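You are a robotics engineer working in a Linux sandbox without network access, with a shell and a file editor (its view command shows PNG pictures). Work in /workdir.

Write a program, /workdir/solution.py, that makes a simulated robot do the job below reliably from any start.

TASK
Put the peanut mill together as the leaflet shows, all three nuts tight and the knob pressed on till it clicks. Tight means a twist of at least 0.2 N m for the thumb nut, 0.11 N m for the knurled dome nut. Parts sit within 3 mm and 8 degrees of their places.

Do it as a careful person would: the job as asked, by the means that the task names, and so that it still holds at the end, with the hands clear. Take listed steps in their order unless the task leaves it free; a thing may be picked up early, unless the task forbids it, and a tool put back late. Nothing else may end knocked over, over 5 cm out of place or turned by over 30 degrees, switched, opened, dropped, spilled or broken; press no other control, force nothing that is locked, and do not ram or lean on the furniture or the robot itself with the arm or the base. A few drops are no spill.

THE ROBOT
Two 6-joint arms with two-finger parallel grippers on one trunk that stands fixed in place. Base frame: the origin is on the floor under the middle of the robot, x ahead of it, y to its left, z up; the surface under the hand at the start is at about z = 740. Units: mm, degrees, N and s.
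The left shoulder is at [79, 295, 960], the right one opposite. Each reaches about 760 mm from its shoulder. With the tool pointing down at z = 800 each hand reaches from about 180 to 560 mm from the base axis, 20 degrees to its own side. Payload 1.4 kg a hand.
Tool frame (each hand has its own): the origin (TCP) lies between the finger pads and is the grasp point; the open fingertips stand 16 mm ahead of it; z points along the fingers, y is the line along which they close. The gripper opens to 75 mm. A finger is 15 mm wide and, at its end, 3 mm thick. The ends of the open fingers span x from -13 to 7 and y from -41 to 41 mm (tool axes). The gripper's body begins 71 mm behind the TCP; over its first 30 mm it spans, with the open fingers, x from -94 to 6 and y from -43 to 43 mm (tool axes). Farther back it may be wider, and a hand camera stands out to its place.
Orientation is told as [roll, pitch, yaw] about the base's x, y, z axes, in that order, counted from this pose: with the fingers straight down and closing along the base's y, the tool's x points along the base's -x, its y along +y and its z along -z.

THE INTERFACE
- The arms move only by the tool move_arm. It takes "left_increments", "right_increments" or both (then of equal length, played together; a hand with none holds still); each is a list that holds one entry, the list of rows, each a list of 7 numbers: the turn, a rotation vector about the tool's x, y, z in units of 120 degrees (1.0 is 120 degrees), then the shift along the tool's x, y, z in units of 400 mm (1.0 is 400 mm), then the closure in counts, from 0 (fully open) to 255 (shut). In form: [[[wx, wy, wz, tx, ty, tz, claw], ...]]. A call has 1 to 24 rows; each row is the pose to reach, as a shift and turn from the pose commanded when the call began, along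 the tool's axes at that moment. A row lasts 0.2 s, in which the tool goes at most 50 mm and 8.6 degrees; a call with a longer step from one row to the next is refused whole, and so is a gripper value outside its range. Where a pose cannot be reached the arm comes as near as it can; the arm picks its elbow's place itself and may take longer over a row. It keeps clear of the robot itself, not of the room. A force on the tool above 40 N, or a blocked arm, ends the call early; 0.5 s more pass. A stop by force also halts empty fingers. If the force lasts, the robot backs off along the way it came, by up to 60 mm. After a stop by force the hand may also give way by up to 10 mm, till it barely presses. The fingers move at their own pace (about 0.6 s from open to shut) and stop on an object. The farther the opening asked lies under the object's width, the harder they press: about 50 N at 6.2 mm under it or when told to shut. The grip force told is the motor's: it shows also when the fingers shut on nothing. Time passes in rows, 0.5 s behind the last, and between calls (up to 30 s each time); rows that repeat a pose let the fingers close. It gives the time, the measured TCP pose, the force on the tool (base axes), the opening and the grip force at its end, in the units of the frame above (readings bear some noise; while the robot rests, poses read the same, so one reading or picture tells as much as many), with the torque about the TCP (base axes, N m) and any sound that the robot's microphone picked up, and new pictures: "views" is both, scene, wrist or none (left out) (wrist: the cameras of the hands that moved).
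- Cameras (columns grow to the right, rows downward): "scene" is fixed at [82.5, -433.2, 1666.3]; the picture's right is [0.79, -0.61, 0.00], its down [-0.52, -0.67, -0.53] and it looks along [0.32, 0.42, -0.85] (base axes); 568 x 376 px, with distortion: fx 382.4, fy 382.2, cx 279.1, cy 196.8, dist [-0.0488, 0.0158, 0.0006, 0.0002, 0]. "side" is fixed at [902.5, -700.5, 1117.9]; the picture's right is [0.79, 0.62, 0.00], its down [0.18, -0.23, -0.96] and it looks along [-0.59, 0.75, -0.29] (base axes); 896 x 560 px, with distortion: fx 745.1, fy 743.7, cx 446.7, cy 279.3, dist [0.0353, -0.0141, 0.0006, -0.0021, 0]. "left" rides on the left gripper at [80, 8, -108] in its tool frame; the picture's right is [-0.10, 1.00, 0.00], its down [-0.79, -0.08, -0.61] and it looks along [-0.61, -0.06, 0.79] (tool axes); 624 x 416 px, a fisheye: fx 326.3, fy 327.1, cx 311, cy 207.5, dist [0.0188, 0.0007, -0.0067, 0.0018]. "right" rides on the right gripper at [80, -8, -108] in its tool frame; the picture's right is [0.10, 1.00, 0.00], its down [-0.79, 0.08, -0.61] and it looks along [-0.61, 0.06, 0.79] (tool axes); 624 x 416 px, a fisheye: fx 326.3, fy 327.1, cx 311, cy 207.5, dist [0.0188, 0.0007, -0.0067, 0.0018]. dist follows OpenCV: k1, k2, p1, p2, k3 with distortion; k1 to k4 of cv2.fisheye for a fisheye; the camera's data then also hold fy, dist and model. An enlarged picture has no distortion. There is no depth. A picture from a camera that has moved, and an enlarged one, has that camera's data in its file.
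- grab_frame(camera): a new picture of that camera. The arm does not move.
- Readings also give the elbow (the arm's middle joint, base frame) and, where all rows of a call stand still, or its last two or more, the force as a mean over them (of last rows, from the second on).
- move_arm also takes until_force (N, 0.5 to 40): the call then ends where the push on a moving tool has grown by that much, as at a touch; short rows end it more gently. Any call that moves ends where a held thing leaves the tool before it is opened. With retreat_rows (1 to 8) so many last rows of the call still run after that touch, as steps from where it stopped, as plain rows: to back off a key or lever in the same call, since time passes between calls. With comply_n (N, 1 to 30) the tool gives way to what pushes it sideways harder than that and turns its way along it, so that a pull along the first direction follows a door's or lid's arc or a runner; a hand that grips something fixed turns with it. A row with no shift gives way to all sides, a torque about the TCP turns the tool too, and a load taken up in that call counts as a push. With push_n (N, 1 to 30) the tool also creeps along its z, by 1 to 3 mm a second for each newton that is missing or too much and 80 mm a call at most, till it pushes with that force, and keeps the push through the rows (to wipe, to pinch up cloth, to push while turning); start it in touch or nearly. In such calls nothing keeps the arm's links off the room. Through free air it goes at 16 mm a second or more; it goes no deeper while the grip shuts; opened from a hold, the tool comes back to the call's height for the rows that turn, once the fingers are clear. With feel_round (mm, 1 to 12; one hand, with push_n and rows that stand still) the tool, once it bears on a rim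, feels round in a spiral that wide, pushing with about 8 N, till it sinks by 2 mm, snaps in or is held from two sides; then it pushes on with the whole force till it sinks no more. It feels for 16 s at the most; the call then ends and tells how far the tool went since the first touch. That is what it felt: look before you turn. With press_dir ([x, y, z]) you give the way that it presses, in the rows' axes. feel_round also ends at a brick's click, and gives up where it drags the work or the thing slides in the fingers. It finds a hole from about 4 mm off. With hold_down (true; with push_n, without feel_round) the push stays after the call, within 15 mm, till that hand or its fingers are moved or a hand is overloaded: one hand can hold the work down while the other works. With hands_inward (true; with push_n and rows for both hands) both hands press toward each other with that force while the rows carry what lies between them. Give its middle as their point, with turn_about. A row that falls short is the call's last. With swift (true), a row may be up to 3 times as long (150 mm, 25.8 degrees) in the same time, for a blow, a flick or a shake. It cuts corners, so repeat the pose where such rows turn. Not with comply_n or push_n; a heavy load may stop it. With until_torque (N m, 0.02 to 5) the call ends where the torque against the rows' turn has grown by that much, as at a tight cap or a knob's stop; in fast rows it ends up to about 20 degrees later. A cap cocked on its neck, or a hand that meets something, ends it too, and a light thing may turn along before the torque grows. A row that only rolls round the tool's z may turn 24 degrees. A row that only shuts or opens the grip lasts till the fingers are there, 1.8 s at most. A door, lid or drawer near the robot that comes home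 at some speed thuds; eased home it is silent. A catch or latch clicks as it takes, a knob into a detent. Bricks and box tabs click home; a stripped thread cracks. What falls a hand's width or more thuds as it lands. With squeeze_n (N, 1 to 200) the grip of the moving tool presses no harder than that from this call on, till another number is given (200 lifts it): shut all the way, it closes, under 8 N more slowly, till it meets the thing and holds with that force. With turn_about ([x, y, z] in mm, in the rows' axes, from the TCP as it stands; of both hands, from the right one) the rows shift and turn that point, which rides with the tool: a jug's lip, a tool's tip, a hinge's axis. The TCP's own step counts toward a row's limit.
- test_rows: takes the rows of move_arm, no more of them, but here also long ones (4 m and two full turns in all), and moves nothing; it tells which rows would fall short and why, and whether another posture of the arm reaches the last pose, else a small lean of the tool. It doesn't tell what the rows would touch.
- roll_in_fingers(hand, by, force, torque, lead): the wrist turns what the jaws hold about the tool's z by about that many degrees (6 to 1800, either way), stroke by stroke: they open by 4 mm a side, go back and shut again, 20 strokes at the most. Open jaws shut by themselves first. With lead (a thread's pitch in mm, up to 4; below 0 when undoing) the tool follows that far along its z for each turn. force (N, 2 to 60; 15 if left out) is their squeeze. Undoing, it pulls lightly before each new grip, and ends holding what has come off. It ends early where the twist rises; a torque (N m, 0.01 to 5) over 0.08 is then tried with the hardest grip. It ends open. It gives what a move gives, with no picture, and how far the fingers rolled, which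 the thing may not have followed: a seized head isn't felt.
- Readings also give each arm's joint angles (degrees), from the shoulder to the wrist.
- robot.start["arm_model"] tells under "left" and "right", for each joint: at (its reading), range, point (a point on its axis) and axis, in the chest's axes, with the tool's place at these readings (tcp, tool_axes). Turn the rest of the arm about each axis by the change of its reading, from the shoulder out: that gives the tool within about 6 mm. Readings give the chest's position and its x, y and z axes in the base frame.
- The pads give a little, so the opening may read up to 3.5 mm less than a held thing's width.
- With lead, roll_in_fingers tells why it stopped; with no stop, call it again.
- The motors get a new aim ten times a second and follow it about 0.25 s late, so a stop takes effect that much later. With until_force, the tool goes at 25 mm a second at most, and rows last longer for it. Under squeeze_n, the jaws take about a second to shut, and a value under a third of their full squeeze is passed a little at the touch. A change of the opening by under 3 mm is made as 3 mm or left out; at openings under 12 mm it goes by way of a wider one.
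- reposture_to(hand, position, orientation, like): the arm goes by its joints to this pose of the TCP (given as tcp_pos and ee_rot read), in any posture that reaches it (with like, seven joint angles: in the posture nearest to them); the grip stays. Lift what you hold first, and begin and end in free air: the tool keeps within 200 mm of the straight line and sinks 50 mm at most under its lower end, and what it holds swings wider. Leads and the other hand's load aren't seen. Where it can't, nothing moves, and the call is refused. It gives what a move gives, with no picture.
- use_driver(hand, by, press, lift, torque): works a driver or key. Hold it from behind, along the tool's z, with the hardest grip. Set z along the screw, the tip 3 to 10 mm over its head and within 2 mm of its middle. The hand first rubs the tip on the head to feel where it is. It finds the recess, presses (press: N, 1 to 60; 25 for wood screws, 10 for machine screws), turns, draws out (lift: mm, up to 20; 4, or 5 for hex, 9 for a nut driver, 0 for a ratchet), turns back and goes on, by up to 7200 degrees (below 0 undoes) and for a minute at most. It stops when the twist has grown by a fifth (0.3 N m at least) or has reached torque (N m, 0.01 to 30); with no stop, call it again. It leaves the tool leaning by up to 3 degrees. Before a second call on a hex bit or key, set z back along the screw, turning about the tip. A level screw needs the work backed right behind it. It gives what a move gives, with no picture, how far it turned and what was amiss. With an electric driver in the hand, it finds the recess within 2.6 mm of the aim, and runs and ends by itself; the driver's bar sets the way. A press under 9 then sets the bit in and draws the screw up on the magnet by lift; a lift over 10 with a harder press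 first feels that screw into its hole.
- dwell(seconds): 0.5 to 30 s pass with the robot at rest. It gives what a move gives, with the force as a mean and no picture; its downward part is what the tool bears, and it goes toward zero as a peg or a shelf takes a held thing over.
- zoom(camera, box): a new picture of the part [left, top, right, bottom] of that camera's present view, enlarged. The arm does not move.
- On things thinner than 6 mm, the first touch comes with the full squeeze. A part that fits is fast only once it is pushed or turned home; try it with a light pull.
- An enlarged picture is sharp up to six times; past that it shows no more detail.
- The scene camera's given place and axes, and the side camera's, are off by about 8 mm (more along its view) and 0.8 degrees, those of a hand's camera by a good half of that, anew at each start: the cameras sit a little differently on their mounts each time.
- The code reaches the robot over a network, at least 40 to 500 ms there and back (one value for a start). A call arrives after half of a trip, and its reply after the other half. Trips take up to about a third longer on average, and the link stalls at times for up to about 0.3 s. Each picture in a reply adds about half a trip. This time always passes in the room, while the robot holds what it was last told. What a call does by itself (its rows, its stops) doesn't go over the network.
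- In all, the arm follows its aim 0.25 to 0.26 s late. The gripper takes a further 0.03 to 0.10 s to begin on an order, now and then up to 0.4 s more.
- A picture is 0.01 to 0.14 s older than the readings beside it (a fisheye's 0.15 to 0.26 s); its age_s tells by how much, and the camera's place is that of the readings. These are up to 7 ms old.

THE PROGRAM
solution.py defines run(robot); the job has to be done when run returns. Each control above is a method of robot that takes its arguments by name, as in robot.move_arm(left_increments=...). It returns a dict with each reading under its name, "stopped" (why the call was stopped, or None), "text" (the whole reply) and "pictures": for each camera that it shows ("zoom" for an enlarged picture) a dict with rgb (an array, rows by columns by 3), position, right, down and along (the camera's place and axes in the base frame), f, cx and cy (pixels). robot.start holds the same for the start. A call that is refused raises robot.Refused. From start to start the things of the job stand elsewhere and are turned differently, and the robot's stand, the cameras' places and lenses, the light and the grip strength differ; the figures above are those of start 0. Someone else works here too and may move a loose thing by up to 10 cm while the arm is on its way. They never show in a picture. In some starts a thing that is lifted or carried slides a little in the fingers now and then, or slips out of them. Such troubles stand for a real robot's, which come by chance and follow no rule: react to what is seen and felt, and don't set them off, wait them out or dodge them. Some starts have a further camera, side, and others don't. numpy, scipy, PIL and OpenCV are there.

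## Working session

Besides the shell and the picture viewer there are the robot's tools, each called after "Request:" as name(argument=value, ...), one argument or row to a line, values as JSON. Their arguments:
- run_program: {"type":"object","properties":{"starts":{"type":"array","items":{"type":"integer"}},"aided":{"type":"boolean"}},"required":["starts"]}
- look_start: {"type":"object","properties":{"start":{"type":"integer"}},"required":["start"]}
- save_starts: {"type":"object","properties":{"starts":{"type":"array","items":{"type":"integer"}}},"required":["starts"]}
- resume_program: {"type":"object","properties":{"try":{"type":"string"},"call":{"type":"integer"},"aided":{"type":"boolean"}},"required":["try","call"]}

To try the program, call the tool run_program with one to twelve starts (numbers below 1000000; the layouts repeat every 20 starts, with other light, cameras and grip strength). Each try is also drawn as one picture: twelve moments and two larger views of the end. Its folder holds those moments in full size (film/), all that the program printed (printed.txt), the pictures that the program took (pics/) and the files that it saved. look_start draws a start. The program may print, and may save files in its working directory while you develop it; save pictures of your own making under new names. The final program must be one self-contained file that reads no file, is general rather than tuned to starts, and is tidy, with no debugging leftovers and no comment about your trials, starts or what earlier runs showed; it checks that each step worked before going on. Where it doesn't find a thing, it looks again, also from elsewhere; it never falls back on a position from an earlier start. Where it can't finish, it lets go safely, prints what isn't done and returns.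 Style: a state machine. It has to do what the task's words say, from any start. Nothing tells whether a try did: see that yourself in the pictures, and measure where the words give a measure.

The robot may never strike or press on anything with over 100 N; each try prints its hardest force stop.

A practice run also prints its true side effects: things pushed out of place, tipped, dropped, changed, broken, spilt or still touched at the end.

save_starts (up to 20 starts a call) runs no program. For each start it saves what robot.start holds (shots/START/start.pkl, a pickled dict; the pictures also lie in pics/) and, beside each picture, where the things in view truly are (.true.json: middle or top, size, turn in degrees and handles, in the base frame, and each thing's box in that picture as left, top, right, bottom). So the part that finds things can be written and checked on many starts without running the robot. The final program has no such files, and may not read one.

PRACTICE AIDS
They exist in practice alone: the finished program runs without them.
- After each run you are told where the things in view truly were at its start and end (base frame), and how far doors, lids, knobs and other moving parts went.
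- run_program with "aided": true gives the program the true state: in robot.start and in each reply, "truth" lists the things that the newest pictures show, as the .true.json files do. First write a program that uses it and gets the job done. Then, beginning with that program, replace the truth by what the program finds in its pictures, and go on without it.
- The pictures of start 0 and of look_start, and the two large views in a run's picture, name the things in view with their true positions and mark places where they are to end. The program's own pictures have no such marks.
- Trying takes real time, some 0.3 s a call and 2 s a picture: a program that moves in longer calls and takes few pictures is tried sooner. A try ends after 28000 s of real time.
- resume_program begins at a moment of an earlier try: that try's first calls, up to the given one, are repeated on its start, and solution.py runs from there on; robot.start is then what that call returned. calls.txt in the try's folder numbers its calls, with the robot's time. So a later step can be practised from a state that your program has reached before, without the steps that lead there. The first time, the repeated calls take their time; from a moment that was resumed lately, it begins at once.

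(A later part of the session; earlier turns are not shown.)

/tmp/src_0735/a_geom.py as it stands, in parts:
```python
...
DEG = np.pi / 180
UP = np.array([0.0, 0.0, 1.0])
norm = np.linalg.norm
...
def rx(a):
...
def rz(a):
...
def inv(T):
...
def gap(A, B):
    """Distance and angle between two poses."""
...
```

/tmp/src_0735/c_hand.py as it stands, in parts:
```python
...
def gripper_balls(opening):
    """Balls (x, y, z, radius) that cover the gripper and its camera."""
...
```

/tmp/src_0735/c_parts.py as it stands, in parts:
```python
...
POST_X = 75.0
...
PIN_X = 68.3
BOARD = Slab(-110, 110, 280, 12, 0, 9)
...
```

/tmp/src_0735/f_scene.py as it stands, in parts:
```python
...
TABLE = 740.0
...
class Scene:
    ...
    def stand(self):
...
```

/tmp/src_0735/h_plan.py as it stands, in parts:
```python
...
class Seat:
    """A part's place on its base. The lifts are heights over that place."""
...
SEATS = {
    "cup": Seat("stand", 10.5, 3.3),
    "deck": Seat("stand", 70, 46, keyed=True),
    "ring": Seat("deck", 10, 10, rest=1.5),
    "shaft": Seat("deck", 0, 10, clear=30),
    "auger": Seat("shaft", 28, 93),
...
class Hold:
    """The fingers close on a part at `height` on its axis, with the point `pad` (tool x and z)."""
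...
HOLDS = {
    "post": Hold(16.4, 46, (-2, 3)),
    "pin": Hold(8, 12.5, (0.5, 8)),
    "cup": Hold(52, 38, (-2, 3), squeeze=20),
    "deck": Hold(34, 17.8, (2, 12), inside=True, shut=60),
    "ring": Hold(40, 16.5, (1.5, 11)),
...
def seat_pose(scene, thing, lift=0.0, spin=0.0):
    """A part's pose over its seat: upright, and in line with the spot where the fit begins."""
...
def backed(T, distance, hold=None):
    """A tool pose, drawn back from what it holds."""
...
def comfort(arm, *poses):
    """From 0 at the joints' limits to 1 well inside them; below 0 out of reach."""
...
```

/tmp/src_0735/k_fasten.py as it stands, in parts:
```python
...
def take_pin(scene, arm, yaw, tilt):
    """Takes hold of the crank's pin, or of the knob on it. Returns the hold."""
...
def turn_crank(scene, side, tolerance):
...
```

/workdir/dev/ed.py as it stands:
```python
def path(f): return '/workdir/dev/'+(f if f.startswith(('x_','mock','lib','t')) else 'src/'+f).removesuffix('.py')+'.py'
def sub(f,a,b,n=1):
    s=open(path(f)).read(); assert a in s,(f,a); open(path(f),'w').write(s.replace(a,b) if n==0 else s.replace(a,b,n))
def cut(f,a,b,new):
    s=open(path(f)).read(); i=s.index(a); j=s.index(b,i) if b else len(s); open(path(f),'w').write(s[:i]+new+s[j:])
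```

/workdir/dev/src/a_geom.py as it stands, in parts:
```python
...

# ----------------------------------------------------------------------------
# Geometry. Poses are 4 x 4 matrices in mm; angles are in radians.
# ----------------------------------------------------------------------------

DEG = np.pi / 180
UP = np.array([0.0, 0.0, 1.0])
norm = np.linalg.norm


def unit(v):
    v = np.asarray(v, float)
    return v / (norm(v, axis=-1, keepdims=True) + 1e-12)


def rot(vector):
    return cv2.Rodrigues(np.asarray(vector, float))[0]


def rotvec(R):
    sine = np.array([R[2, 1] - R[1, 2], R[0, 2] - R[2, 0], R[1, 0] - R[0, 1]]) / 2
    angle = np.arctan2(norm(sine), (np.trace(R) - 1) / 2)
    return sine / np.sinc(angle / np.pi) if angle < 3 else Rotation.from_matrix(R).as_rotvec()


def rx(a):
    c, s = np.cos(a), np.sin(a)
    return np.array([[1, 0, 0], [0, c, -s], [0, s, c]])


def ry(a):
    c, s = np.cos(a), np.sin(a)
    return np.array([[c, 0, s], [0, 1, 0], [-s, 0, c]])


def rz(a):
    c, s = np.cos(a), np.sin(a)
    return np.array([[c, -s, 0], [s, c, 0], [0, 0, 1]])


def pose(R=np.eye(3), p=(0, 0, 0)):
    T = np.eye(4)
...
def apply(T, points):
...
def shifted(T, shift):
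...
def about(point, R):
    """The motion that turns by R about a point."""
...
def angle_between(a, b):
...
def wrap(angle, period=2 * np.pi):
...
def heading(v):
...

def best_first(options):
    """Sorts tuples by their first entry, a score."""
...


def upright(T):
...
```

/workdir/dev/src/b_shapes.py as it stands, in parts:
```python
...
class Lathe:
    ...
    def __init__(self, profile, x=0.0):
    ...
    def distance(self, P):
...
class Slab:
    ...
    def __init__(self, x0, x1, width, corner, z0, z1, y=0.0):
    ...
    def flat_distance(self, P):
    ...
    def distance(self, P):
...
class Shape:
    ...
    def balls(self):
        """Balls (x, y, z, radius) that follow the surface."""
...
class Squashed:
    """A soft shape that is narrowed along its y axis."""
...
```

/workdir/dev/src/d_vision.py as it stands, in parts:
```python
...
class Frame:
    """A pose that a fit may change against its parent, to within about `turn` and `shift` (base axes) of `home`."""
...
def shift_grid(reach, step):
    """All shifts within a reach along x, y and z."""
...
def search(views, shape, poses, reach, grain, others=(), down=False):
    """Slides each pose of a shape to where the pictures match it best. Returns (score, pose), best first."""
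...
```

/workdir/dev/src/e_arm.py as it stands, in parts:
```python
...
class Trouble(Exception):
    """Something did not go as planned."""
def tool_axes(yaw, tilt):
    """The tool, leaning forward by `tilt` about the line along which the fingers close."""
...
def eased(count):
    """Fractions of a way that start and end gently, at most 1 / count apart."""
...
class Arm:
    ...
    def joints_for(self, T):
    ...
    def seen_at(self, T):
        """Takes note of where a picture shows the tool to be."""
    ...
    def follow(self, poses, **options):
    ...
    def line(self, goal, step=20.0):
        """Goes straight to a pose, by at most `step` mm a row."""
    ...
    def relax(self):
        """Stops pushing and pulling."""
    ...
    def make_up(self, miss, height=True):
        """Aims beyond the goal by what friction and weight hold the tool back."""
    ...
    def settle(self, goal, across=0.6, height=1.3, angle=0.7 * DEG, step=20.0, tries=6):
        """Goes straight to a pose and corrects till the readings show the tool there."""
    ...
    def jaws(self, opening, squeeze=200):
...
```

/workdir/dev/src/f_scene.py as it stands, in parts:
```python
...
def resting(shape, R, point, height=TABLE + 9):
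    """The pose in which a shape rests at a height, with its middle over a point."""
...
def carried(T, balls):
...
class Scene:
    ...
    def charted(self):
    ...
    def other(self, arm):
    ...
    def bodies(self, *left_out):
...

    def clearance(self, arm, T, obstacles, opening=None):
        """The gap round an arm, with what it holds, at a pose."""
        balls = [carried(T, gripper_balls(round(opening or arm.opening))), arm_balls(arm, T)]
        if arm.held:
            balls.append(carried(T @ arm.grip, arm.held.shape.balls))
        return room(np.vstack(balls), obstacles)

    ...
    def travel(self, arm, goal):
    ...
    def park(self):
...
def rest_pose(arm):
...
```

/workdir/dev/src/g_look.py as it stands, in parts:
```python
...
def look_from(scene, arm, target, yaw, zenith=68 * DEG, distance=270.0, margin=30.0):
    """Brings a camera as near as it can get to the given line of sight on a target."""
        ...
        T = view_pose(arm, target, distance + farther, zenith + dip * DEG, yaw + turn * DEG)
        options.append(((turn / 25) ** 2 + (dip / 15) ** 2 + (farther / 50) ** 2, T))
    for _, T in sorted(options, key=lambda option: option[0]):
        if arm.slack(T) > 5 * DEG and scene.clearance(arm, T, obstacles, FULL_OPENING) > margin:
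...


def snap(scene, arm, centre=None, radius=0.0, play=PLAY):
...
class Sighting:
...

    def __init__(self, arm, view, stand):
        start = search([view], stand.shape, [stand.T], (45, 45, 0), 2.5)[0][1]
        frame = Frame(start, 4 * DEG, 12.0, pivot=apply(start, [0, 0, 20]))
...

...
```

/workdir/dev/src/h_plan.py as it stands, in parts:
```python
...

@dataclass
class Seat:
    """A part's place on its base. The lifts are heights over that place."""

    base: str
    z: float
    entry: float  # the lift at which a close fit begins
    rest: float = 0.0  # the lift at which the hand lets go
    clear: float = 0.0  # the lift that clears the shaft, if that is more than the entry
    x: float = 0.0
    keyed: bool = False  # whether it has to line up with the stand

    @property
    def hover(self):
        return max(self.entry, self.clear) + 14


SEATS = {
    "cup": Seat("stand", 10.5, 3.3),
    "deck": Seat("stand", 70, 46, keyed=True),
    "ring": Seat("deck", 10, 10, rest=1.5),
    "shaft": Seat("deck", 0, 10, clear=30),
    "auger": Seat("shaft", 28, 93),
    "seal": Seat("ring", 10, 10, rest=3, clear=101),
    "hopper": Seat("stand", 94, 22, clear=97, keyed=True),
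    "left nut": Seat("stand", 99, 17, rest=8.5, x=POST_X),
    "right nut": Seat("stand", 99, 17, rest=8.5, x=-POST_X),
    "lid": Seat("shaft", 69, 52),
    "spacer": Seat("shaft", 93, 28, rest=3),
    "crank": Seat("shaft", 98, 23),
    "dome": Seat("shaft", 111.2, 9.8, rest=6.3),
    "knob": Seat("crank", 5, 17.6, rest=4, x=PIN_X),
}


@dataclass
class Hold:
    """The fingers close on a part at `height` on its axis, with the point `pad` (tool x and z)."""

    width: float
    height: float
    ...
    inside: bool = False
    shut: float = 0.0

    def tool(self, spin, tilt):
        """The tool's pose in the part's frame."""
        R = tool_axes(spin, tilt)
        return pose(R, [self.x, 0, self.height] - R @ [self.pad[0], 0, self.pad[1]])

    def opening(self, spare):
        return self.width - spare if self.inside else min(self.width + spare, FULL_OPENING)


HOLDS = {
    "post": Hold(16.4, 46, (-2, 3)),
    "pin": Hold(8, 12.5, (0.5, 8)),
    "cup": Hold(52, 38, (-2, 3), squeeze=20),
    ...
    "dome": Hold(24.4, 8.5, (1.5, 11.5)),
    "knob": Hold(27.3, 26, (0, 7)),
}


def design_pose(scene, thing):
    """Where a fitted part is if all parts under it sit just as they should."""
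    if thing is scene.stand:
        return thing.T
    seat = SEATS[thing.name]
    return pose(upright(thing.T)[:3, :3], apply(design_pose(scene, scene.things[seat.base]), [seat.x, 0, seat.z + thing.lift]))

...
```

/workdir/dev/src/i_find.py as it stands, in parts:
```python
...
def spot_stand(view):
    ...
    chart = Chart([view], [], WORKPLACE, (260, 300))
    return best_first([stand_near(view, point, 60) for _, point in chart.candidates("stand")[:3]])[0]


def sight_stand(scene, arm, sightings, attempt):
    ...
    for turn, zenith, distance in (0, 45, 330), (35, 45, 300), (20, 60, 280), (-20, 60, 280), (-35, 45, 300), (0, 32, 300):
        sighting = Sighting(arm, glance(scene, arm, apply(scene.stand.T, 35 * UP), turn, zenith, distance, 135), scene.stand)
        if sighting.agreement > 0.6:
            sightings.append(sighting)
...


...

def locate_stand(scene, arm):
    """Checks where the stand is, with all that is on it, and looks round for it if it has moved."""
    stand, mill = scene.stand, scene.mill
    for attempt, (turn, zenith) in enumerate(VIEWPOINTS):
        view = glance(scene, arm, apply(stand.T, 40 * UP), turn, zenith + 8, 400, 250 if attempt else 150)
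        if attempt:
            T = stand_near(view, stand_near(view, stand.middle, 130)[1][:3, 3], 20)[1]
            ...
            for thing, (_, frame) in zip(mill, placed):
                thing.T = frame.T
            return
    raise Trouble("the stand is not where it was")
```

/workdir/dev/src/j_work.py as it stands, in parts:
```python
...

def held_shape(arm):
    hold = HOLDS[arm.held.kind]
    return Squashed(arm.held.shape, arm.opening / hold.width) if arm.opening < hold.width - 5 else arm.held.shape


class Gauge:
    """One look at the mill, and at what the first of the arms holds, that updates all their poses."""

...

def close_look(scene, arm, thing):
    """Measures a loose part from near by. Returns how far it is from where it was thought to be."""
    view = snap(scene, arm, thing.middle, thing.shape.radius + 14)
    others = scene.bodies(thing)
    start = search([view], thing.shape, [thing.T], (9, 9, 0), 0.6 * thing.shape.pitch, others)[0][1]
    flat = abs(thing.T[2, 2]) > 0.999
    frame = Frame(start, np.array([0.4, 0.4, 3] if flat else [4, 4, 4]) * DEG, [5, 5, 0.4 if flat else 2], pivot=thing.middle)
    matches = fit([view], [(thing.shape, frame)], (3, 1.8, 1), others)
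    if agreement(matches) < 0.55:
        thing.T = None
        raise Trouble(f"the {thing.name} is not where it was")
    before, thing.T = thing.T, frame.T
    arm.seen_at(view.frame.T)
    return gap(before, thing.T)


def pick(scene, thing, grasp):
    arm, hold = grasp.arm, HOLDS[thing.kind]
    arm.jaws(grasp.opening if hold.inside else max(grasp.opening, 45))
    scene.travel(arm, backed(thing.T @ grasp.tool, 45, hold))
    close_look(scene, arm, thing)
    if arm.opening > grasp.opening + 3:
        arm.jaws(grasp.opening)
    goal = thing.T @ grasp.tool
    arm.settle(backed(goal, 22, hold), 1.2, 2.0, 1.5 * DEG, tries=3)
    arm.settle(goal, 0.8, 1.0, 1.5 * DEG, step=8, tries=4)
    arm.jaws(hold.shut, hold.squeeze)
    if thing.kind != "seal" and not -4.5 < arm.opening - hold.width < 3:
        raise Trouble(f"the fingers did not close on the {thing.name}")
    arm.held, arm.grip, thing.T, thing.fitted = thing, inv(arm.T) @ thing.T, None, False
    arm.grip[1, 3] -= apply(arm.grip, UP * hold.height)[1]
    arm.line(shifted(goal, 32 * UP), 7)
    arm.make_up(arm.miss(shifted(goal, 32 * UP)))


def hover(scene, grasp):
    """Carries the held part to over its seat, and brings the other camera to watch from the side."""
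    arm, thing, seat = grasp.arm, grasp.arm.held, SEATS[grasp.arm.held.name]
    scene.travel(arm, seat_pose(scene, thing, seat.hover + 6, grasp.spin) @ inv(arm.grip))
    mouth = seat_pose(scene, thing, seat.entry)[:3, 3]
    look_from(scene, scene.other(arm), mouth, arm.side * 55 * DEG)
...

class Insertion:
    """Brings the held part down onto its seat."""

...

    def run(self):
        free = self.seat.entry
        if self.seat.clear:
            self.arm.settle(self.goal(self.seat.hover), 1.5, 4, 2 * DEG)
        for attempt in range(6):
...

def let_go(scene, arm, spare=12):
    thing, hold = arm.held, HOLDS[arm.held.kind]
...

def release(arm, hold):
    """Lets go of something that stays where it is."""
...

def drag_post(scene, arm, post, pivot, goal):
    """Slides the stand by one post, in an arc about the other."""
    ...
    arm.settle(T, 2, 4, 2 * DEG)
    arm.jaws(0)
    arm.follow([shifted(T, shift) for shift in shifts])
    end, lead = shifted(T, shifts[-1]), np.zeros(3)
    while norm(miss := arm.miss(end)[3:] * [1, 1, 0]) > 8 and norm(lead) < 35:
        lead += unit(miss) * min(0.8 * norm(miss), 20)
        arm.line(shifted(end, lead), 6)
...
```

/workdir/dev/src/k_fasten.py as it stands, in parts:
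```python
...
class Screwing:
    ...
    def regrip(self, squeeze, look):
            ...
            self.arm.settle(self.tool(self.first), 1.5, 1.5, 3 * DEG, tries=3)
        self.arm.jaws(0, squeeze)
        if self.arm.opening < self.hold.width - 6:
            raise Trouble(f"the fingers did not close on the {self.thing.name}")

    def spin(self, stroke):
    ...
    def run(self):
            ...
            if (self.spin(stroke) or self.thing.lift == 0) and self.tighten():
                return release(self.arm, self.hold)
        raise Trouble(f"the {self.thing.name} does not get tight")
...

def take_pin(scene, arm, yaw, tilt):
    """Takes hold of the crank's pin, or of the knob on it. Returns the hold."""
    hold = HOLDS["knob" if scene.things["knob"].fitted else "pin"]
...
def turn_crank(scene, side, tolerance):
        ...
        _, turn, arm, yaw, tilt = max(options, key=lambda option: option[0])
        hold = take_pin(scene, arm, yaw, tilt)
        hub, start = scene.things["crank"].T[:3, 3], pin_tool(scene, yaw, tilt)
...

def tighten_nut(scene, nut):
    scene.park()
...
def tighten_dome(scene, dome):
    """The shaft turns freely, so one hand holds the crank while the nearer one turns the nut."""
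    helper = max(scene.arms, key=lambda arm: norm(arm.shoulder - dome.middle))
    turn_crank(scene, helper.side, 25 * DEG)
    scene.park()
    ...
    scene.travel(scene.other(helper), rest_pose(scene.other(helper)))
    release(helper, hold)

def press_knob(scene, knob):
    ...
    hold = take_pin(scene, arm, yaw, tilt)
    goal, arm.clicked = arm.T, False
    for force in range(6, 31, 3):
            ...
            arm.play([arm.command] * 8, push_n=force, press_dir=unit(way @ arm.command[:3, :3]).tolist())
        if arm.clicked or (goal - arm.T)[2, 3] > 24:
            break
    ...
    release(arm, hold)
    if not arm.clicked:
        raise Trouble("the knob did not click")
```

```bash
cd /workdir/dev && cat > /tmp/e2.py <<'E'
import sys; sys.path.insert(0,'/workdir/dev')
from ed import *
sub('g_look','def __init__(self, arm, view, stand):','def __init__(self, arm, view, stand, reach):')
sub('g_look','(45, 45, 0), 2.5)','(reach, reach, 0), 2.5)')
sub('i_find','''        sighting = Sighting(arm, glance(scene, arm, apply(scene.stand.T, 35 * UP), turn, zenith, distance, 135), scene.stand)
''','''        doubt = 45 if any(s.arm is arm for s in sightings) else 90
        view = glance(scene, arm, apply(scene.stand.T, 35 * UP), turn, zenith, distance, 90 + doubt)
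        sighting = Sighting(arm, view, scene.stand, doubt)
''')
sub('i_find','chart.candidates("stand")[:3]','chart.candidates("stand")[:5]')
# seats
sub('h_plan','''    keyed: bool = False  # whether it has to line up with the stand
''','''    keyed: bool = False  # whether it has to line up with the stand
    loose: float = 0.0  # the lift at which it stays till it is fastened
''')
sub('h_plan','Seat("stand", 99, 17, rest=8.5, x=POST_X)','Seat("stand", 99.5, 16.5, rest=8, x=POST_X, loose=8)')
sub('h_plan','Seat("stand", 99, 17, rest=8.5, x=-POST_X)','Seat("stand", 99.5, 16.5, rest=8, x=-POST_X, loose=8)')
sub('h_plan','rest=6.3)','rest=6.3, loose=6)')
sub('h_plan','rest=4, x=PIN_X),\n}','rest=4, x=PIN_X, loose=1.5),\n}\nREVERSIBLE = ("ring", "auger", "seal", "spacer")')
cut('h_plan','    shut: float = 0.0','    def opening','''    shut: float = 0.0
    roll: float = 0.0  # degrees by which that axis is laid over about the part's x axis
    spins: range = range(0, 360, 15)

    @property
    def point(self):
        return np.array([self.x, 0, self.height])

    def tool(self, spin, tilt):
        """The tool's pose in the part's frame."""
        R = rx(self.roll * DEG) @ tool_axes(spin, tilt)
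        return pose(R, self.point - R @ [self.pad[0], 0, self.pad[1]])

''')
sub('h_plan','''    "knob": Hold(27.3, 26, (0, 7)),
}''','''    "knob": Hold(27.3, 26, (0, 7)),
}
ALONG = range(0, 360, 180)
OTHER_HOLDS = {
    "deck": [Hold(55.6, 12, (1, 10), spins=ALONG)],
    "shaft": [Hold(8, 55, (2, 11))],
    "hopper": [Hold(60.2, 28, (0, 7))],
    "lid": [Hold(60, 9, (2, 11))],
    "crank": [Hold(5, 2.5, (1, 11), x=30, roll=roll, spins=ALONG) for roll in (90, -90)] + [Hold(12, 4, (2, 12), x=30, spins=ALONG)],
}''')
cut('h_plan','@dataclass\nclass Grasp',None,'''@dataclass
class Grasp:
    score: float
    arm: Arm
    hold: Hold
    tool: np.ndarray  # in the part's frame
    opening: float
    spin: float = 0.0  # of the part on its seat
    rest: float = 0.0
    stopover: np.ndarray = None  # the pose in which to set the part down if it cannot go to its seat at once


def pick_room(scene, arm, hold, goal, obstacles):
    """The best opening with which to reach round a part, and the gap that is left."""
    shut = scene.clearance(arm, goal, obstacles, hold.width)

    def least(spare):
        gaps = [scene.clearance(arm, backed(goal, d, hold), obstacles, hold.opening(spare)) - d / 15 for d in (0, 12, 25, 45)]
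        return min(*gaps, shut, spare / 4)

    return max((round(least(spare), 1), hold.opening(spare)) for spare in (16, 10, 6)) if shut > 0.4 else (shut, 0.0)


def fits_round(thing, hold, tool):
    fingers = carried(tool, gripper_balls(round(hold.width + 3)))
    return hold.inside or (thing.shape.distance(fingers[:, :3]) - fingers[:, 3]).min() > 0.3


def pick_options(scene, thing, T, hold, steepest):
    """All ways to take a part at pose T, with the tool at most `steepest` degrees off the hold's axis, best first."""
    tilts = (30, 35, 40, 45) if hold.inside else [*range(-165, 20, 15), *range(20, 51, 5), *range(60, 181, 10)]
    obstacles, options = scene.obstacles(scene.arms[0], thing)[:-1], []
    for arm, tilt, spin in product(scene.arms, [t for t in tilts if abs(t) <= steepest], hold.spins):
        goal = T @ hold.tool(spin * DEG, tilt * DEG)
        if goal[2, 2] < -0.5 and (ease := comfort(arm, goal)) > 0:
            ease = min(ease, comfort(arm, backed(goal, 45, hold), shifted(goal, 30 * UP)))
            if ease > 0:
                options.append((3 * ease - abs(tilt - 35) / 25 - 0.5 * abs(arm.joints_for(goal)[5]) - abs(goal[2, 1]), arm, goal))
    for score, arm, goal in best_first(options):
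        for rise in (0, 2, 3.5) if fits_round(thing, hold, inv(T) @ goal) else ():
            least, opening = pick_room(scene, arm, hold, shifted(goal, rise * UP), obstacles)
            if least > 0.4:
                yield Grasp(score + least - rise, arm, hold, inv(T) @ shifted(goal, rise * UP), opening)
                break


def plan_seating(scene, thing, grasp):
    """Fills in the best way to bring a part that is held so to its seat. Returns whether there is one."""
    arm, hold, seat = grasp.arm, grasp.hold, SEATS[thing.name]
    obstacles, options = scene.bodies(thing) + scene.furniture, []
    for spin in np.arange(0, 360, 180 if seat.keyed else 15) * DEG:
        top, bottom = (seat_pose(scene, thing, lift, spin) @ grasp.tool for lift in (seat.hover + 10, seat.rest))
        if (ease := comfort(arm, top)) > 0.15 and (ease := min(ease, comfort(arm, bottom, backed(bottom, 45, hold)))) > 0.15:
            options.append((4 * ease - abs(arm.joints_for(top)[5]), spin, bottom))
    for (score, spin, bottom), drop in product(best_first(options)[:5], np.arange(0, max(seat.entry - seat.rest - 45, 1), 8)):
        if scene.clearance(arm, shifted(bottom, UP * (drop + 3)), obstacles, hold.opening(10)) > 1.5 + 5 * (drop > 0):
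            grasp.score, grasp.spin, grasp.rest = grasp.score + score - drop / 10, spin, seat.rest + drop
            return True
    return False


def direct_grasps(scene, thing, T):
    """Grasps that take a part from pose T to its seat."""
    holds = [hold for hold in (HOLDS[thing.kind], *OTHER_HOLDS.get(thing.kind, ())) if not hold.roll]
    for hold in holds:
        found = False
        for grasp in pick_options(scene, thing, T, hold, 100):
            if plan_seating(scene, thing, grasp):
                found = True
                yield grasp
        if found:
            return


def free_spots(scene, arm, thing):
    """Level places with room round them that an arm reaches well, best first."""
    others, spots = scene.bodies(thing), []
    for point in shift_grid((100, 400, 0), 25) + scene.between_boards - [20, 0, 0]:
        edge = min(BOARD.flat_distance(apply(inv(board.T), point)) for board in scene.boards)
        point[2] += 9 * (edge < 0)
        tall = [apply(T, shape.rim) for shape, T in others]
        space = min(abs(edge) + 15, *(norm((P - point)[P[:, 2] > point[2] + 2, :2], axis=1).min(initial=200) for P in tall))
        spots.append((min(space - thing.shape.radius, 55) - abs(norm((point - arm.shoulder)[:2]) - 390) / 5, point))
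    return [point for _, point in best_first(spots)]


def stopovers(scene, thing, grasp, lean):
    """Poses at a lean, best first, in which a part that is held so can be let go just over the table."""
    arm, obstacles, options = grasp.arm, scene.bodies(thing) + scene.furniture, []
    spins = np.array([0, np.pi]) - heading(grasp.tool[:, 1]) if thing.shape.round else [0.0]
    for spot, yaw, spin in product(free_spots(scene, arm, thing)[:3], np.arange(0, 360, 15) * DEG, spins):
        T = resting(thing.shape, rz(yaw) @ rx(lean * DEG) @ rz(spin), spot, spot[2] + 1)
        goal = T @ grasp.tool
        if goal[2, 2] < -0.5 and (ease := comfort(arm, goal, backed(goal, 45, grasp.hold), shifted(goal, 35 * UP))) > 0.1:
            options.append((4 * ease - 0.5 * abs(arm.joints_for(goal)[5]), T))
    for _, T in best_first(options):
        if scene.clearance(arm, T @ grasp.tool, obstacles, grasp.hold.opening(12), loaded=False) > 0.8:
            yield T


def plan_stopover(scene, thing):
    """A grasp that sets a part down so that it falls upright, or failing that, lays it on its side."""
    holds = [HOLDS[thing.kind], *OTHER_HOLDS.get(thing.kind, ())]
    grasps = sorted((grasp for hold in holds for grasp in pick_options(scene, thing, thing.T, hold, 180)), key=lambda grasp: -grasp.score)
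    for lean, grasp in product((0, 25, -25, 45, -45, 90, -90, 97), grasps):
        for T in islice(stopovers(scene, thing, grasp, lean), 8):
            if abs(lean) < 50 or not thing.shape.round or any(direct_grasps(scene, thing, T)):
                grasp.stopover = T
                return grasp
    raise Trouble(f"no hand can take the {thing.name}")


def plan_grasp(scene, thing):
    """The best grasp that takes a part from where it lies to its seat, or else a step toward it."""
    flipped = thing.T @ about(thing.shape.middle, rx(np.pi))
    poses = [T for T in (thing.T, flipped) if T[2, 2] > -0.3] if thing.kind in REVERSIBLE else [thing.T]
    plans = [(grasp.score, grasp, T) for T in poses for grasp in islice(direct_grasps(scene, thing, T), 30)]
    if not plans:
        return plan_stopover(scene, thing)
    _, grasp, thing.T = best_first(plans)[0]
    return grasp
''')
sub('h_plan','scene.obstacles(scene.arms[0], thing)[:-1], []','scene.bodies(thing) + scene.furniture, []')
sub('f_scene','def clearance(self, arm, T, obstacles, opening=None):','def clearance(self, arm, T, obstacles, opening=None, loaded=True):')
sub('f_scene','        if arm.held:\n            balls.append','        if arm.held and loaded:\n            balls.append')
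sub('g_look','options.append(((turn / 25) ** 2 + (dip / 15) ** 2 + (farther / 50) ** 2, T))','options.append((-(turn / 25) ** 2 - (dip / 15) ** 2 - (farther / 50) ** 2, T))')
sub('g_look','sorted(options, key=lambda option: option[0])','best_first(options)')
E
python3 /tmp/e2.py; cat t17.py; ls poses 2>/dev/null
```

```text
from lib import *
from collections import defaultdict
S=defaultdict(list); M=np.array([[1/3,1/3,1/3],[1,-1,0],[0,-1,1]]).T; W=[]
def col(v,P):
    u=v.project(P); return v.sample(u[None])[0][v.shows(u)]
for n in SURVEYS:
    D=load_survey(n); G=pickle.load(open(f'/tmp/gt{n}.pkl','rb')); G['stand']=D['stand']
    for h,p,o in(('left','seal',[-62,-85,0]),('right','spacer',[-20,-105,0])):
        R=rz(D['truth'][p]['yaw']*DEG); B=pose(R,np.r_[G[p][:2,3],740]-R@o); G[h+' board']=B
        for v in D[h]:
            mask_hands(v); c=col(v,apply(B,shift_grid((100,130,0),6)+9*UP))
            if len(c)<200: continue
            w=np.median(c,0); W.append(w@M)
            for k,P in(('mat',apply(G['stand'],shift_grid((4,4,0),2)+[0,80,0])),('table',apply(B,shift_grid((20,100,0),5)+[-170 if h=='left' else 150,-60,0]))):
                c=col(v,P)
                if len(c)>10: S[k].append((c-w)@M)
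            for name,T in G.items():
                k=name.split()[-1]
                if k=='board' or norm(T[:3,3]-v.T[:3,3])>520: continue
                P=SHAPES[k].balls; P=P[P[:,3]>-0.2,:3]; c=col(v,apply(T,P[::max(1,len(P)//300)]))
                if len(c)>0.9*min(len(P),300): S[k].append((c-w)@M)
    pickle.dump(G,open(f'/tmp/gt{n}.pkl','wb'))
print('board',np.mean(W,0),np.std(W,0))
for k,L in S.items():
    m=np.array([np.median(c,0) for c in L]); A=np.vstack(L); print(f'{k:7}',len(L),np.median(m,0),'sd of medians',m.std(0),'pixel sd',A.std(0))
```

```bash
cd /workdir/dev && cat > /tmp/e3.py <<'E'
import sys; sys.path.insert(0,'/workdir/dev')
from ed import *
cut('j_work','def held_shape','class Gauge','''def held_shape(arm):
    return Squashed(arm.held.shape, min(arm.opening / arm.hold.width, 1)) if arm.held.kind == "seal" else arm.held.shape


''')
cut('j_work','def close_look','class Insertion','''def close_look(scene, arm, thing):
    """Measures a loose part from near by."""
    view = snap(scene, arm, thing.middle, thing.shape.radius + 14)
    others = scene.bodies(thing)
    start = search([view], thing.shape, [thing.T], (9, 9, 0), 0.6 * thing.shape.pitch, others)[0][1]
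    flat = abs(thing.T[2, 2]) > 0.9999
    frame = Frame(start, np.array([0.4, 0.4, 3] if flat else [2, 2, 2]) * DEG, [5, 5, 0.4 if flat else 1], pivot=thing.middle)
    if agreement(fit([view], [(thing.shape, frame)], (3, 1.8, 1), others)) < 0.55:
        thing.T = None
        raise Trouble(f"the {thing.name} is not where it was")
    thing.T = frame.T
    arm.seen_at(view.frame.T)


def grip_on(arm, hold, name, squeeze=None):
    """Shuts the fingers, and checks that they have met something as wide as they should."""
    arm.hold = hold
    arm.jaws(hold.shut, squeeze or hold.squeeze)
    if not hold.fits(arm.opening):
        raise Trouble(f"the fingers did not close on the {name}")


def on_mill(scene, thing, T):
    """Whether a part at pose T is already on its way down to its seat."""
    offset = (T - seat_pose(scene, thing))[:3, 3]
    return thing.brought and norm(offset[:2]) < 10 and offset[2] < SEATS[thing.name].hover


def pick(scene, thing, grasp):
    arm, hold = grasp.arm, grasp.hold
    scene.travel(scene.other(arm), rest_pose(scene.other(arm)))
    arm.jaws(grasp.opening if hold.inside else max(grasp.opening, 45))
    scene.travel(arm, backed(thing.T @ grasp.tool, 45, hold))
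    close_look(scene, arm, thing)
    if arm.opening > grasp.opening + 3:
        arm.jaws(grasp.opening)
    goal = thing.T @ grasp.tool
    arm.settle(backed(goal, 22, hold), 1.2, 2.0, 1.5 * DEG, tries=3)
    arm.hold, place, thing.T = hold, thing.T, None
    arm.settle(goal, 0.8, 1.0, 1.5 * DEG, step=8, tries=4)
    grip_on(arm, hold, thing.name)
    arm.held, arm.grip = thing, inv(arm.T) @ place
    arm.grip[1, 3] -= apply(arm.grip, hold.point)[1]
    if thing.kind == "seal":
        arm.grip = arm.grip @ pose(rz(heading(arm.grip[1]) - np.pi / 2))
    if not on_mill(scene, thing, place):
        arm.line(shifted(goal, 32 * UP), 7)
        arm.make_up(arm.miss(shifted(goal, 32 * UP)))


def hover(scene, grasp):
    """Carries the held part to over its seat, and brings the other camera to watch from the side."""
    arm, thing, seat = grasp.arm, grasp.arm.held, SEATS[grasp.arm.held.name]
    if not on_mill(scene, thing, arm.T @ arm.grip):
        locate_stand(scene, scene.other(arm))
        scene.travel(arm, seat_pose(scene, thing, seat.hover + 6, grasp.spin) @ grasp.tool)
    thing.brought, mouth = True, seat_pose(scene, thing, seat.entry)[:3, 3]
    look_from(scene, scene.other(arm), mouth, arm.side * 55 * DEG)
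    Gauge(scene, [arm, scene.other(arm)], mouth, 115, reach=9)


''')
sub('h_plan','''    def opening(self, spare):''','''    def fits(self, opening):
        """Whether shut fingers that stand so far apart can be holding the part."""
        return (self.shut if 0 < self.shut < self.width else self.width) - 5 < opening < self.width + 3

    def opening(self, spare):''')
sub('j_work','''        free = self.seat.entry
        if self.seat.clear:
''','''        free = min(self.seat.entry, self.lift - 2)
        if self.lift > self.seat.clear > 0:
''')
cut('j_work','def let_go','def drag_post','''def release(arm, spare=14):
    """Lets go, and draws the hand back."""
    hold = arm.hold
    arm.relax()
    if arm.held:
        arm.held.T = arm.T @ arm.grip
    arm.held = arm.grip = None
    arm.jaws(hold.opening(spare) if hold.inside else max(hold.opening(spare), arm.opening + 6))
    arm.hold = None
    arm.line(backed(arm.T, 50, hold), 12)


def set_down(scene, arm, place):
    """Brings the held part to a pose on the table. It may topple there, so it is measured anew."""
    thing, goal = arm.held, place @ inv(arm.grip)
    if on_mill(scene, thing, arm.T @ arm.grip):
        arm.line(shifted(arm.T, UP * (seat_pose(scene, thing, SEATS[thing.name].hover + 8) - arm.T @ arm.grip)[2, 3]), 4)
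    scene.travel(arm, shifted(goal, 35 * UP))
    arm.settle(shifted(goal, 10 * UP), 2, 2, 2 * DEG, step=8, tries=2)
    arm.settle(goal, 2, 1, 2 * DEG, step=4, tries=2)
    release(arm, 12)
    point, thing.T, thing.brought = thing.middle, None, False
    inspect(scene, arm, thing, point)


def seated(scene, arms, thing, lift, fall):
    """Measures a part on the mill, which may be up to `fall` too high. Returns whether it is `lift` over its seat."""
    yaw = heading(scene.stand.T[:, 0] if thing.T is None else upright(thing.T)[:, 0])
    wanted = pose(rz(yaw), seat_pose(scene, thing, lift)[:3, 3])
    thing.T, thing.fitted = wanted, False
    views = Gauge(scene, arms, thing.middle + UP * fall / 2, thing.shape.radius + fall / 2 + 25).views
    score, T = hunt(views, thing.shape, wanted, (4, 4, fall + 8), (5, 2.5), scene.bodies(thing))
    thing.fitted = score > 0.6 and gap(T, wanted)[0] < 2.2 + 2 * (lift > 0) and angle_between(T[:3, 2], UP) < 7 * DEG
    thing.T, thing.lift = T if score > 0.6 else None, lift
    return thing.fitted


def seen_seated(scene, thing, lift, attempt=0):
    """Like `seated`, with both cameras brought to the sides of the mill."""
    turn, zenith = VIEWPOINTS[attempt % len(VIEWPOINTS)]
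    for arm in scene.arms:
        look_from(scene, arm, seat_pose(scene, thing, 10)[:3, 3], -arm.side * (45 + turn) * DEG, (zenith + 12) * DEG, 290)
    Gauge(scene, scene.arms, apply(scene.stand.T, 80 * UP), 125, reach=6)
    return seated(scene, scene.arms, thing, lift, SEATS[thing.name].entry - lift)


''')
cut('j_work','    arm.jaws(0)\n    arm.follow([shifted(T, shift)',None,'''    grip_on(arm, hold, "stand's post")
    arm.follow([shifted(T, shift) for shift in shifts])
    end, lead = shifted(T, shifts[-1]), np.zeros(3)
    for _ in range(3):
        miss = arm.miss(end)[3:] * [1, 1, 0]
        if norm(miss) > 8 and norm(lead) < 35:
            lead += unit(miss) * min(0.8 * norm(miss), 20)
            arm.line(shifted(end, lead), 6)
    way = (arm.T - T)[:3, 3] * [1, 1, 0]
    scene.stand.T = shifted(about(post, rz(heading(post + way - pivot) - heading(post - pivot))), way) @ scene.stand.T
    release(arm, 26)
    return True


def stand_goal(scene):
    """A place for the stand, crosswise between the boards, that both arms reach well and that is clear of the parts."""
    x, y, _ = scene.between_boards
    best = np.array([max(x - 110, 410), np.clip(-20, y - 40, y + 40), TABLE])
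    points = np.vstack([apply(T, shape.rim) for shape, T in scene.bodies(scene.stand)])
    goals = [pose(rz(np.pi / 2), best + shift) for shift in shift_grid((30, 60, 0), 10) + [30, 0, 0]]
    plate = scene.stand.shape.bodies[0]
    return max(goals, key=lambda T: min(plate.flat_distance(apply(inv(T), points)).min(), 40) - gap(T, pose(p=best))[0] / 2)


def position_stand(scene):
    """Slides the empty stand to where both hands can work on it."""
    stand, ends = scene.stand, [[POST_X, 0, 0], [-POST_X, 0, 0]]
    goals = apply(stand_goal(scene), ends)
    for move in range(8):
        stand.T = stand.T if stand.T[1, 0] > 0 else stand.T @ pose(rz(np.pi))
        posts = apply(stand.T, ends)
        misses = norm(goals - posts, axis=1)
        if misses.max() < 25 + 2 * move:
            return
        scene.park()
        order = np.argsort(posts[:, 0] if misses.min() > 25 and not move else -misses)
        for k, crossed, share in product(order, (0, 1), (1, 0.5)):
            arm = scene.arms[k ^ crossed]
            if drag_post(scene, arm, posts[k], posts[1 - k], posts[k] + share * (goals[k] - posts[k])):
                locate_stand(scene, arm, moved=True)
                break
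    raise Trouble("the stand cannot be brought within reach")
''')
sub('i_find','def locate_stand(scene, arm):','def locate_stand(scene, arm, moved=False):')
sub('i_find','''    for attempt, (turn, zenith) in enumerate(VIEWPOINTS):
        view = glance(scene, arm, apply(stand.T, 40 * UP), turn, zenith + 8, 400, 250 if attempt else 150)
        if attempt:''','''    for turn, zenith in VIEWPOINTS:
        view = glance(scene, arm, apply(stand.T, 40 * UP), turn - 10 * arm.side, zenith + 8, 400, 240 if moved else 150)
        if moved:''')
sub('i_find','''                thing.T = frame.T
            return
''','''                thing.T = frame.T
            return
        moved = True
''')
# fastening
sub('k_fasten','''        self.arm.jaws(0, squeeze)
        if self.arm.opening < self.hold.width - 6:
            raise Trouble(f"the fingers did not close on the {self.thing.name}")
''','''        grip_on(self.arm, self.hold, self.thing.name, squeeze)
''')
sub('k_fasten','return release(self.arm, self.hold)','return release(self.arm)')
sub('k_fasten','''    arm.jaws(0)
    if arm.opening < hold.width - 4.5:
        raise Trouble("the fingers did not close on the crank's handle")
    return hold
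''','''    grip_on(arm, hold, "crank's handle")
''')
sub('k_fasten',' Returns the hold.','')
sub('k_fasten','hold = take_pin(','take_pin(',0)
sub('k_fasten','release(arm, hold)','release(arm, 18)',0)
sub('k_fasten','release(helper, hold)','release(helper, 18)')
sub('k_fasten','goal, arm.clicked = arm.T, False','goal = arm.T')
sub('k_fasten','if arm.clicked or (goal','if scene.clicked or (goal')
sub('k_fasten','if not arm.clicked:','if not scene.clicked:')
sub('f_scene','''    @property
    def mill(self):''','''    @property
    def clicked(self):
        return any(arm.clicked for arm in self.arms)

    @property
    def mill(self):''')
sub('k_fasten','''    helper = max(scene.arms, key=lambda arm: norm(arm.shoulder - dome.middle))
''','''    helper = crank_hand(scene)
''')
sub('k_fasten','''def tighten_nut(''','''def crank_hand(scene):
    """The arm that is farther from the mill; the crank is to point its way."""
    return max(scene.arms, key=lambda arm: norm(arm.shoulder - scene.stand.middle))


def tighten_nut(''')
open(path('l_job'),'w').write('''# ----------------------------------------------------------------------------
# The job, as a state machine.
# ----------------------------------------------------------------------------

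# The parts that are laid out on each side, those that are easiest to tell first.
SIDES = {
    "left": ("seal", "left nut", "deck", "shaft", "ring", "cup", "auger"),
    "right": ("hopper", "spacer", "lid", "knob", "right nut", "crank", "dome"),
}
FASTENINGS = {"nut": tighten_nut, "dome": tighten_dome, "knob": press_knob}
SETBACKS_PER_STEP = 8


class State(Enum):
    CHOOSE = auto()
    CALIBRATE = auto()
    FIND = auto()
    POSITION = auto()
    PICK = auto()
    SET_DOWN = auto()
    INSERT = auto()
    CHECK = auto()
    FASTEN = auto()
    ALIGN = auto()
    RECOVER = auto()
    FINISH = auto()
    DONE = auto()


class Job:
    """Each state is the method of that name, and returns the next state. Any trouble leads to RECOVER."""

    def __init__(self, robot):
        self.scene, self.troubles = Scene(robot), (Trouble, robot.Refused)
        self.parts = [self.scene.things[name] for name in SEATS]
        self.calibrated = self.positioned = self.aligned = False
        self.grasp, self.setbacks = None, Counter()

    def run(self):
        state = State.CHOOSE
        while state is not State.DONE:
            try:
                state = getattr(self, state.name.lower())()
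            except self.troubles as trouble:
                print(f"{state.name}: {trouble}")
                self.setbacks[self.step] += 1
                state = State.RECOVER if self.attempt < SETBACKS_PER_STEP else State.FINISH

    @property
    def part(self):
        """The first part in the leaflet's order that is not done."""
        return next((part for part in self.parts if not part.done), None)

    @property
    def step(self):
        return self.calibrated, self.positioned, self.part

    @property
    def attempt(self):
        return self.setbacks[self.step]

    def choose(self):
        if not self.calibrated:
            return State.CALIBRATE
        if any(arm.held for arm in self.scene.arms):
            return State.INSERT if self.grasp.stopover is None else State.SET_DOWN
        if any(part.T is None for part in self.parts):
            return State.FIND
        if not self.positioned:
            return State.POSITION
        if self.part:
            return State.FASTEN if self.part.fitted else State.PICK
        return State.FINISH if self.aligned else State.ALIGN

    def calibrate(self):
        scene, sightings = self.scene, []
        scene.stand.T = None
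        for arm in scene.arms:
            arm.errors = arm.prior.copy()
        for arm in scene.arms[::-1 if self.attempt % 2 else 1]:
            scene.park()
            look_from(scene, arm, WORKPLACE, -arm.side * (32 - 8 * self.attempt) * DEG, 45 * DEG, 400)
            calibrate_camera(scene, arm)
            sight_stand(scene, arm, sightings, self.attempt)
        self.calibrated = True
        return State.CHOOSE

    def find(self):
        """Looks for missing parts: on the mill if they have been there, then on their side, then on the other."""
        scene, part = self.scene, self.part
        if part.T is None and part.brought:
            seen_seated(scene, part, SEATS[part.name].loose, self.attempt)
        rounds = [(arm, arm) for arm in scene.arms] + [(arm, scene.other(arm)) for arm in scene.arms if self.attempt > 1]
        for arm, side in rounds:
            missing = [scene.things[name] for name in SIDES[side.name] if scene.things[name].T is None]
            if missing:
                find_things(scene, arm, missing, self.attempt)
        if missing := [part.name for part in self.parts if part.T is None]:
            raise Trouble("not found: " + ", ".join(missing))
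        scene.charted()
        return State.CHOOSE

    def position(self):
        position_stand(self.scene)
        self.positioned = True
        return State.CHOOSE

    def pick(self):
        self.grasp = plan_grasp(self.scene, self.part)
        pick(self.scene, self.part, self.grasp)
        for arm in self.scene.arms:
            arm.clicked = False
        return State.CHOOSE

    def set_down(self):
        set_down(self.scene, self.grasp.arm, self.grasp.stopover)
        return State.CHOOSE

    def insert(self):
        hover(self.scene, self.grasp)
        insertion = Insertion(self.scene, self.grasp)
        insertion.run()
        if self.part.kind == "crank":
            insertion.point_toward(crank_hand(self.scene).side)
        release(self.grasp.arm, 12)
        return State.CHECK

    def check(self):
        scene, part, arm, loose = self.scene, self.part, self.grasp.arm, SEATS[self.part.name].loose
        fall = max((part.T - seat_pose(scene, part, loose))[2, 3], 0)
        if not (seated(scene, [arm, scene.other(arm)], part, loose, fall) or seen_seated(scene, part, loose)):
            raise Trouble(f"the {part.name} does not sit in its place")
        return State.FASTEN

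    def fasten(self):
        part = self.part
        if part.kind in FASTENINGS:
            FASTENINGS[part.kind](self.scene, part)
            if not any(seen_seated(self.scene, part, 0.0, attempt) for attempt in range(2)):
                raise Trouble(f"the {part.name} has not gone all the way down")
        part.done = True
        return State.CHOOSE

    def align(self):
        turn_crank(self.scene, np.sign(self.scene.things["crank"].T[1, 0]), 4 * DEG)
        self.aligned = True
        return State.CHOOSE

    def recover(self):
        """Frees the hands, but for a part that is still well held, and checks that the stand has not moved."""
        scene = self.scene
        for arm in scene.arms:
            if arm.held and not arm.hold.fits(arm.opening):
                arm.held = arm.grip = None
            if arm.held:
                arm.relax()
                if self.attempt % 3 == 0:
                    self.grasp.stopover = resting_place(scene, arm.held, self.grasp)
            elif arm.hold:
                release(arm)
        if self.calibrated and not any(arm.held for arm in scene.arms):
            scene.park()
            locate_stand(scene, scene.arms[self.attempt % 2])
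        return State.CHOOSE

    def finish(self):
        """Clears the hands, and tells what is not done."""
        scene = self.scene
        for arm in sorted(scene.arms, key=lambda arm: bool(arm.hold)):
            try:
                if arm.held and not on_mill(scene, arm.held, arm.T @ arm.grip):
                    set_down(scene, arm, resting_place(scene, arm.held, self.grasp))
                if arm.hold:
                    release(arm)
                scene.travel(arm, rest_pose(arm))
            except self.troubles as trouble:
                print(f"The {arm.name} hand is not clear: {trouble}")
        left = [part.name for part in self.parts if not part.done] + ["lining up the crank"] * (not self.aligned)
        print("Not done: " + ", ".join(left) if left else "The mill is assembled.")
        return State.DONE


def run(robot):
    cv2.setNumThreads(1)
    Job(robot).run()
''')
sub('h_plan','''def plan_stopover(''','''def resting_place(scene, thing, grasp):
    """A pose in which to put a held part back on the table."""
    for lean in (95,) if thing.kind == "shaft" else (0, 25, -25, 45, -45, 90, -90, 180):
        for T in stopovers(scene, thing, grasp, lean):
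            return T
    raise Trouble(f"there is no room to set the {thing.name} down")


def plan_stopover(''')
sub('j_work','''    def run(self):
        free = min(''','''    def point_toward(self, side):
        """Turns the seated part toward the left (1) or the right (-1), as far as the arm can with ease."""
        missing, turns = wrap((side < 0) * np.pi - self.spin), [0.0]
        obstacles = self.scene.obstacles(self.arm, *self.scene.mill)
        for turn in missing * eased(abs(missing) / (6 * DEG)):
            if comfort(self.arm, self.goal(0, turn), backed(self.goal(0, turn), 50)) < 0.35:
                break
            if self.scene.clearance(self.arm, self.goal(0, turn), obstacles) < 25:
                break
            turns.append(turn)
        self.arm.follow([self.goal(-1, turn) for turn in turns])

    def run(self):
        free = min(''')
E
python3 /tmp/e3.py
cat > t20.py <<'E'
# grasp planning on the fitted layouts
from lib import *
cv2.setNumThreads(1)
class Rb:
    def __init__(s,n): s.start=pickle.load(open(f'/workdir/shots/{n%20}/start.pkl','rb'))
def scene_of(n):
    sc=Scene(Rb(n)); G=pickle.load(open(f'/tmp/gt{n}.pkl','rb'))
    for k in('left board','right board','stand'): sc.things[k].T=G[k]
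    for k in SEATS: sc.things[k].T=grounded(sc,sc.things[k].shape,G[k])
    sc.charted(); return sc
if __name__=='__main__':
  for n in map(int,sys.argv[1:]):
    sc=scene_of(n); sc.stand.T=stand_goal(sc); out=[]
    for k in SEATS:
        t=sc.things[k]; t0=time.time()
        for it in range(3):
            try: g=plan_grasp(sc,t)
            except Trouble as e: out.append(f'!!{k}'); break
            out.append(f'{k[-6:]} {g.arm.name[0]}{g.score:.0f} t{angle_between(g.tool[:3,2],-UP)/DEG:.0f}'+(f' o{g.opening-g.hold.width:.0f}' if abs(g.opening-g.hold.width)<14 else '')+(f' r{g.rest}' if g.rest>SEATS[k].rest else ''))
            if g.stopover is None: break
            lean=angle_between(g.stopover[:3,2],UP)/DEG; out[-1]+=f' STOP{lean:.0f}'
            t.T=g.stopover if lean>50 else resting(t.shape,upright(g.stopover)[:3,:3],apply(g.stopover,t.shape.middle))
        if time.time()-t0>5: out[-1]+=f' {time.time()-t0:.0f}s'
        t.T=seat_pose(sc,t); t.fitted=True
    print(n,sc.stand.T[:2,3].round(),'|'.join(out),flush=True)
E
(python3 t20.py 20 22 23 25 27 28 > /tmp/a 2>&1 & python3 t20.py 29 30 32 33 38 39 > /tmp/b 2>&1; wait; cat /tmp/a /tmp/b)
```

```text
20 [410. -15.] cup l11 t25|deck l10 t35|ring l10 t35|shaft l11 t35|auger r10 t50|seal l9 t35|hopper r11 t35|ft nut l10 t20|ht nut l5 t90|lid l10 t45|spacer l8 t45|crank r5 t90 o10 STOP90|crank r7 t90 STOP90|crank r7 t90 STOP90 47s|dome r8 t30|knob r10 t35
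22 [489. -20.] cup l11 t30|deck l9 t45|ring r10 t45|shaft l11 t35|auger l2 t70 o6|seal l11 t35|hopper r4 t50|ft nut l10 t35|ht nut r10 t20|lid r11 t35|spacer r11 t35|crank r9 t35 o10|dome r7 t30 o6|knob r11 t40
23 [410. -81.] cup l11 t25|deck l10 t35|ring l11 t35|shaft l11 t35|auger l9 t60|seal r9 t45|hopper r11 t35|ft nut r10 t30|ht nut r9 t15|lid r11 t30|spacer r8 t25|crank r8 t25|dome r8 t35 o10|knob r11 t35
25 [441. -20.] cup l11 t30|deck l11 t40|ring l10 t35|shaft l11 t35|auger l11 t35|seal l11 t35|hopper r10 t35|ft nut l10 t20|ht nut r8 t60|lid r11 t35|spacer r11 t30|crank r9 t35 o10|dome r9 t35|knob r11 t35
27 [410. -32.] cup l11 t25|deck l11 t35|ring r10 t35|shaft l11 t35|auger l3 t30|seal l9 t35|hopper r11 t35|ft nut l10 t20|ht nut r5 t30|lid r11 t35|spacer r8 t20|crank r10 t35|dome r3 t15|knob r11 t35
28 [414. -93.] cup l11 t35|deck l10 t35|ring r11 t35|shaft l11 t35|auger r11 t35|seal l11 t35|hopper r10 t35|ft nut l10 t35|ht nut r8 t15|lid r10 t35|spacer r11 t35|crank r9 t30|dome r9 t30|knob r11 t35
29 [448. -20.] cup l10 t30|deck l10 t35|ring l11 t35|shaft l11 t35|auger l10 t35|seal l11 t35|hopper r9 t50|ft nut l9 t35|ht nut r8 t40 o10|lid r11 t35|spacer r11 t30|crank r8 t35|dome r9 t35|knob r11 t35
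30 [445. -20.] cup l11 t30|deck l10 t35|ring l10 t45|shaft l11 t35|auger l4 t80 o10|seal l11 t35|hopper r10 t40|ft nut l9 t35 o10|ht nut r10 t20|lid r11 t35|spacer r10 t30|crank r8 t35 o6|dome r9 t35|knob r11 t35
32 [430. -20.] cup l11 t30|deck l10 t45|ring l11 t35|shaft l11 t35|auger l11 t35|seal l11 t35|hopper r10 t50|ft nut l10 t20|ht nut r8 t60|lid r11 t35|spacer r11 t30|!!crank|dome r8 t40|knob r11 t35
33 [410.   6.] cup l10 t25|deck l10 t35|ring l10 t20|shaft l11 t35|auger l4 t70 o10|seal l9 t35|hopper r11 t35|ft nut l4 t45|ht nut l7 t30|lid r11 t30|spacer l9 t50|crank r9 t35|dome r-1 t150 STOP97|dome r5 t80 o10 114s|knob r10 t35
38 [451. -20.] cup l11 t30|deck l10 t35|ring l10 t35|shaft l11 t35|auger l4 t80 o10|seal l11 t35|hopper r10 t45|ft nut l10 t20|ht nut r10 t20|lid r11 t35|spacer r11 t30|crank r8 t30|dome r8 t30|knob r11 t35
39 [410. -20.] cup l11 t30|deck l11 t35|ring l11 t35|shaft l11 t35|auger l9 t60|seal l10 t35|hopper r10 t45|ft nut l10 t20|ht nut l9 t30|lid r10 t35|spacer r9 t20|crank r8 t30|dome r9 t35|knob r11 t35
```

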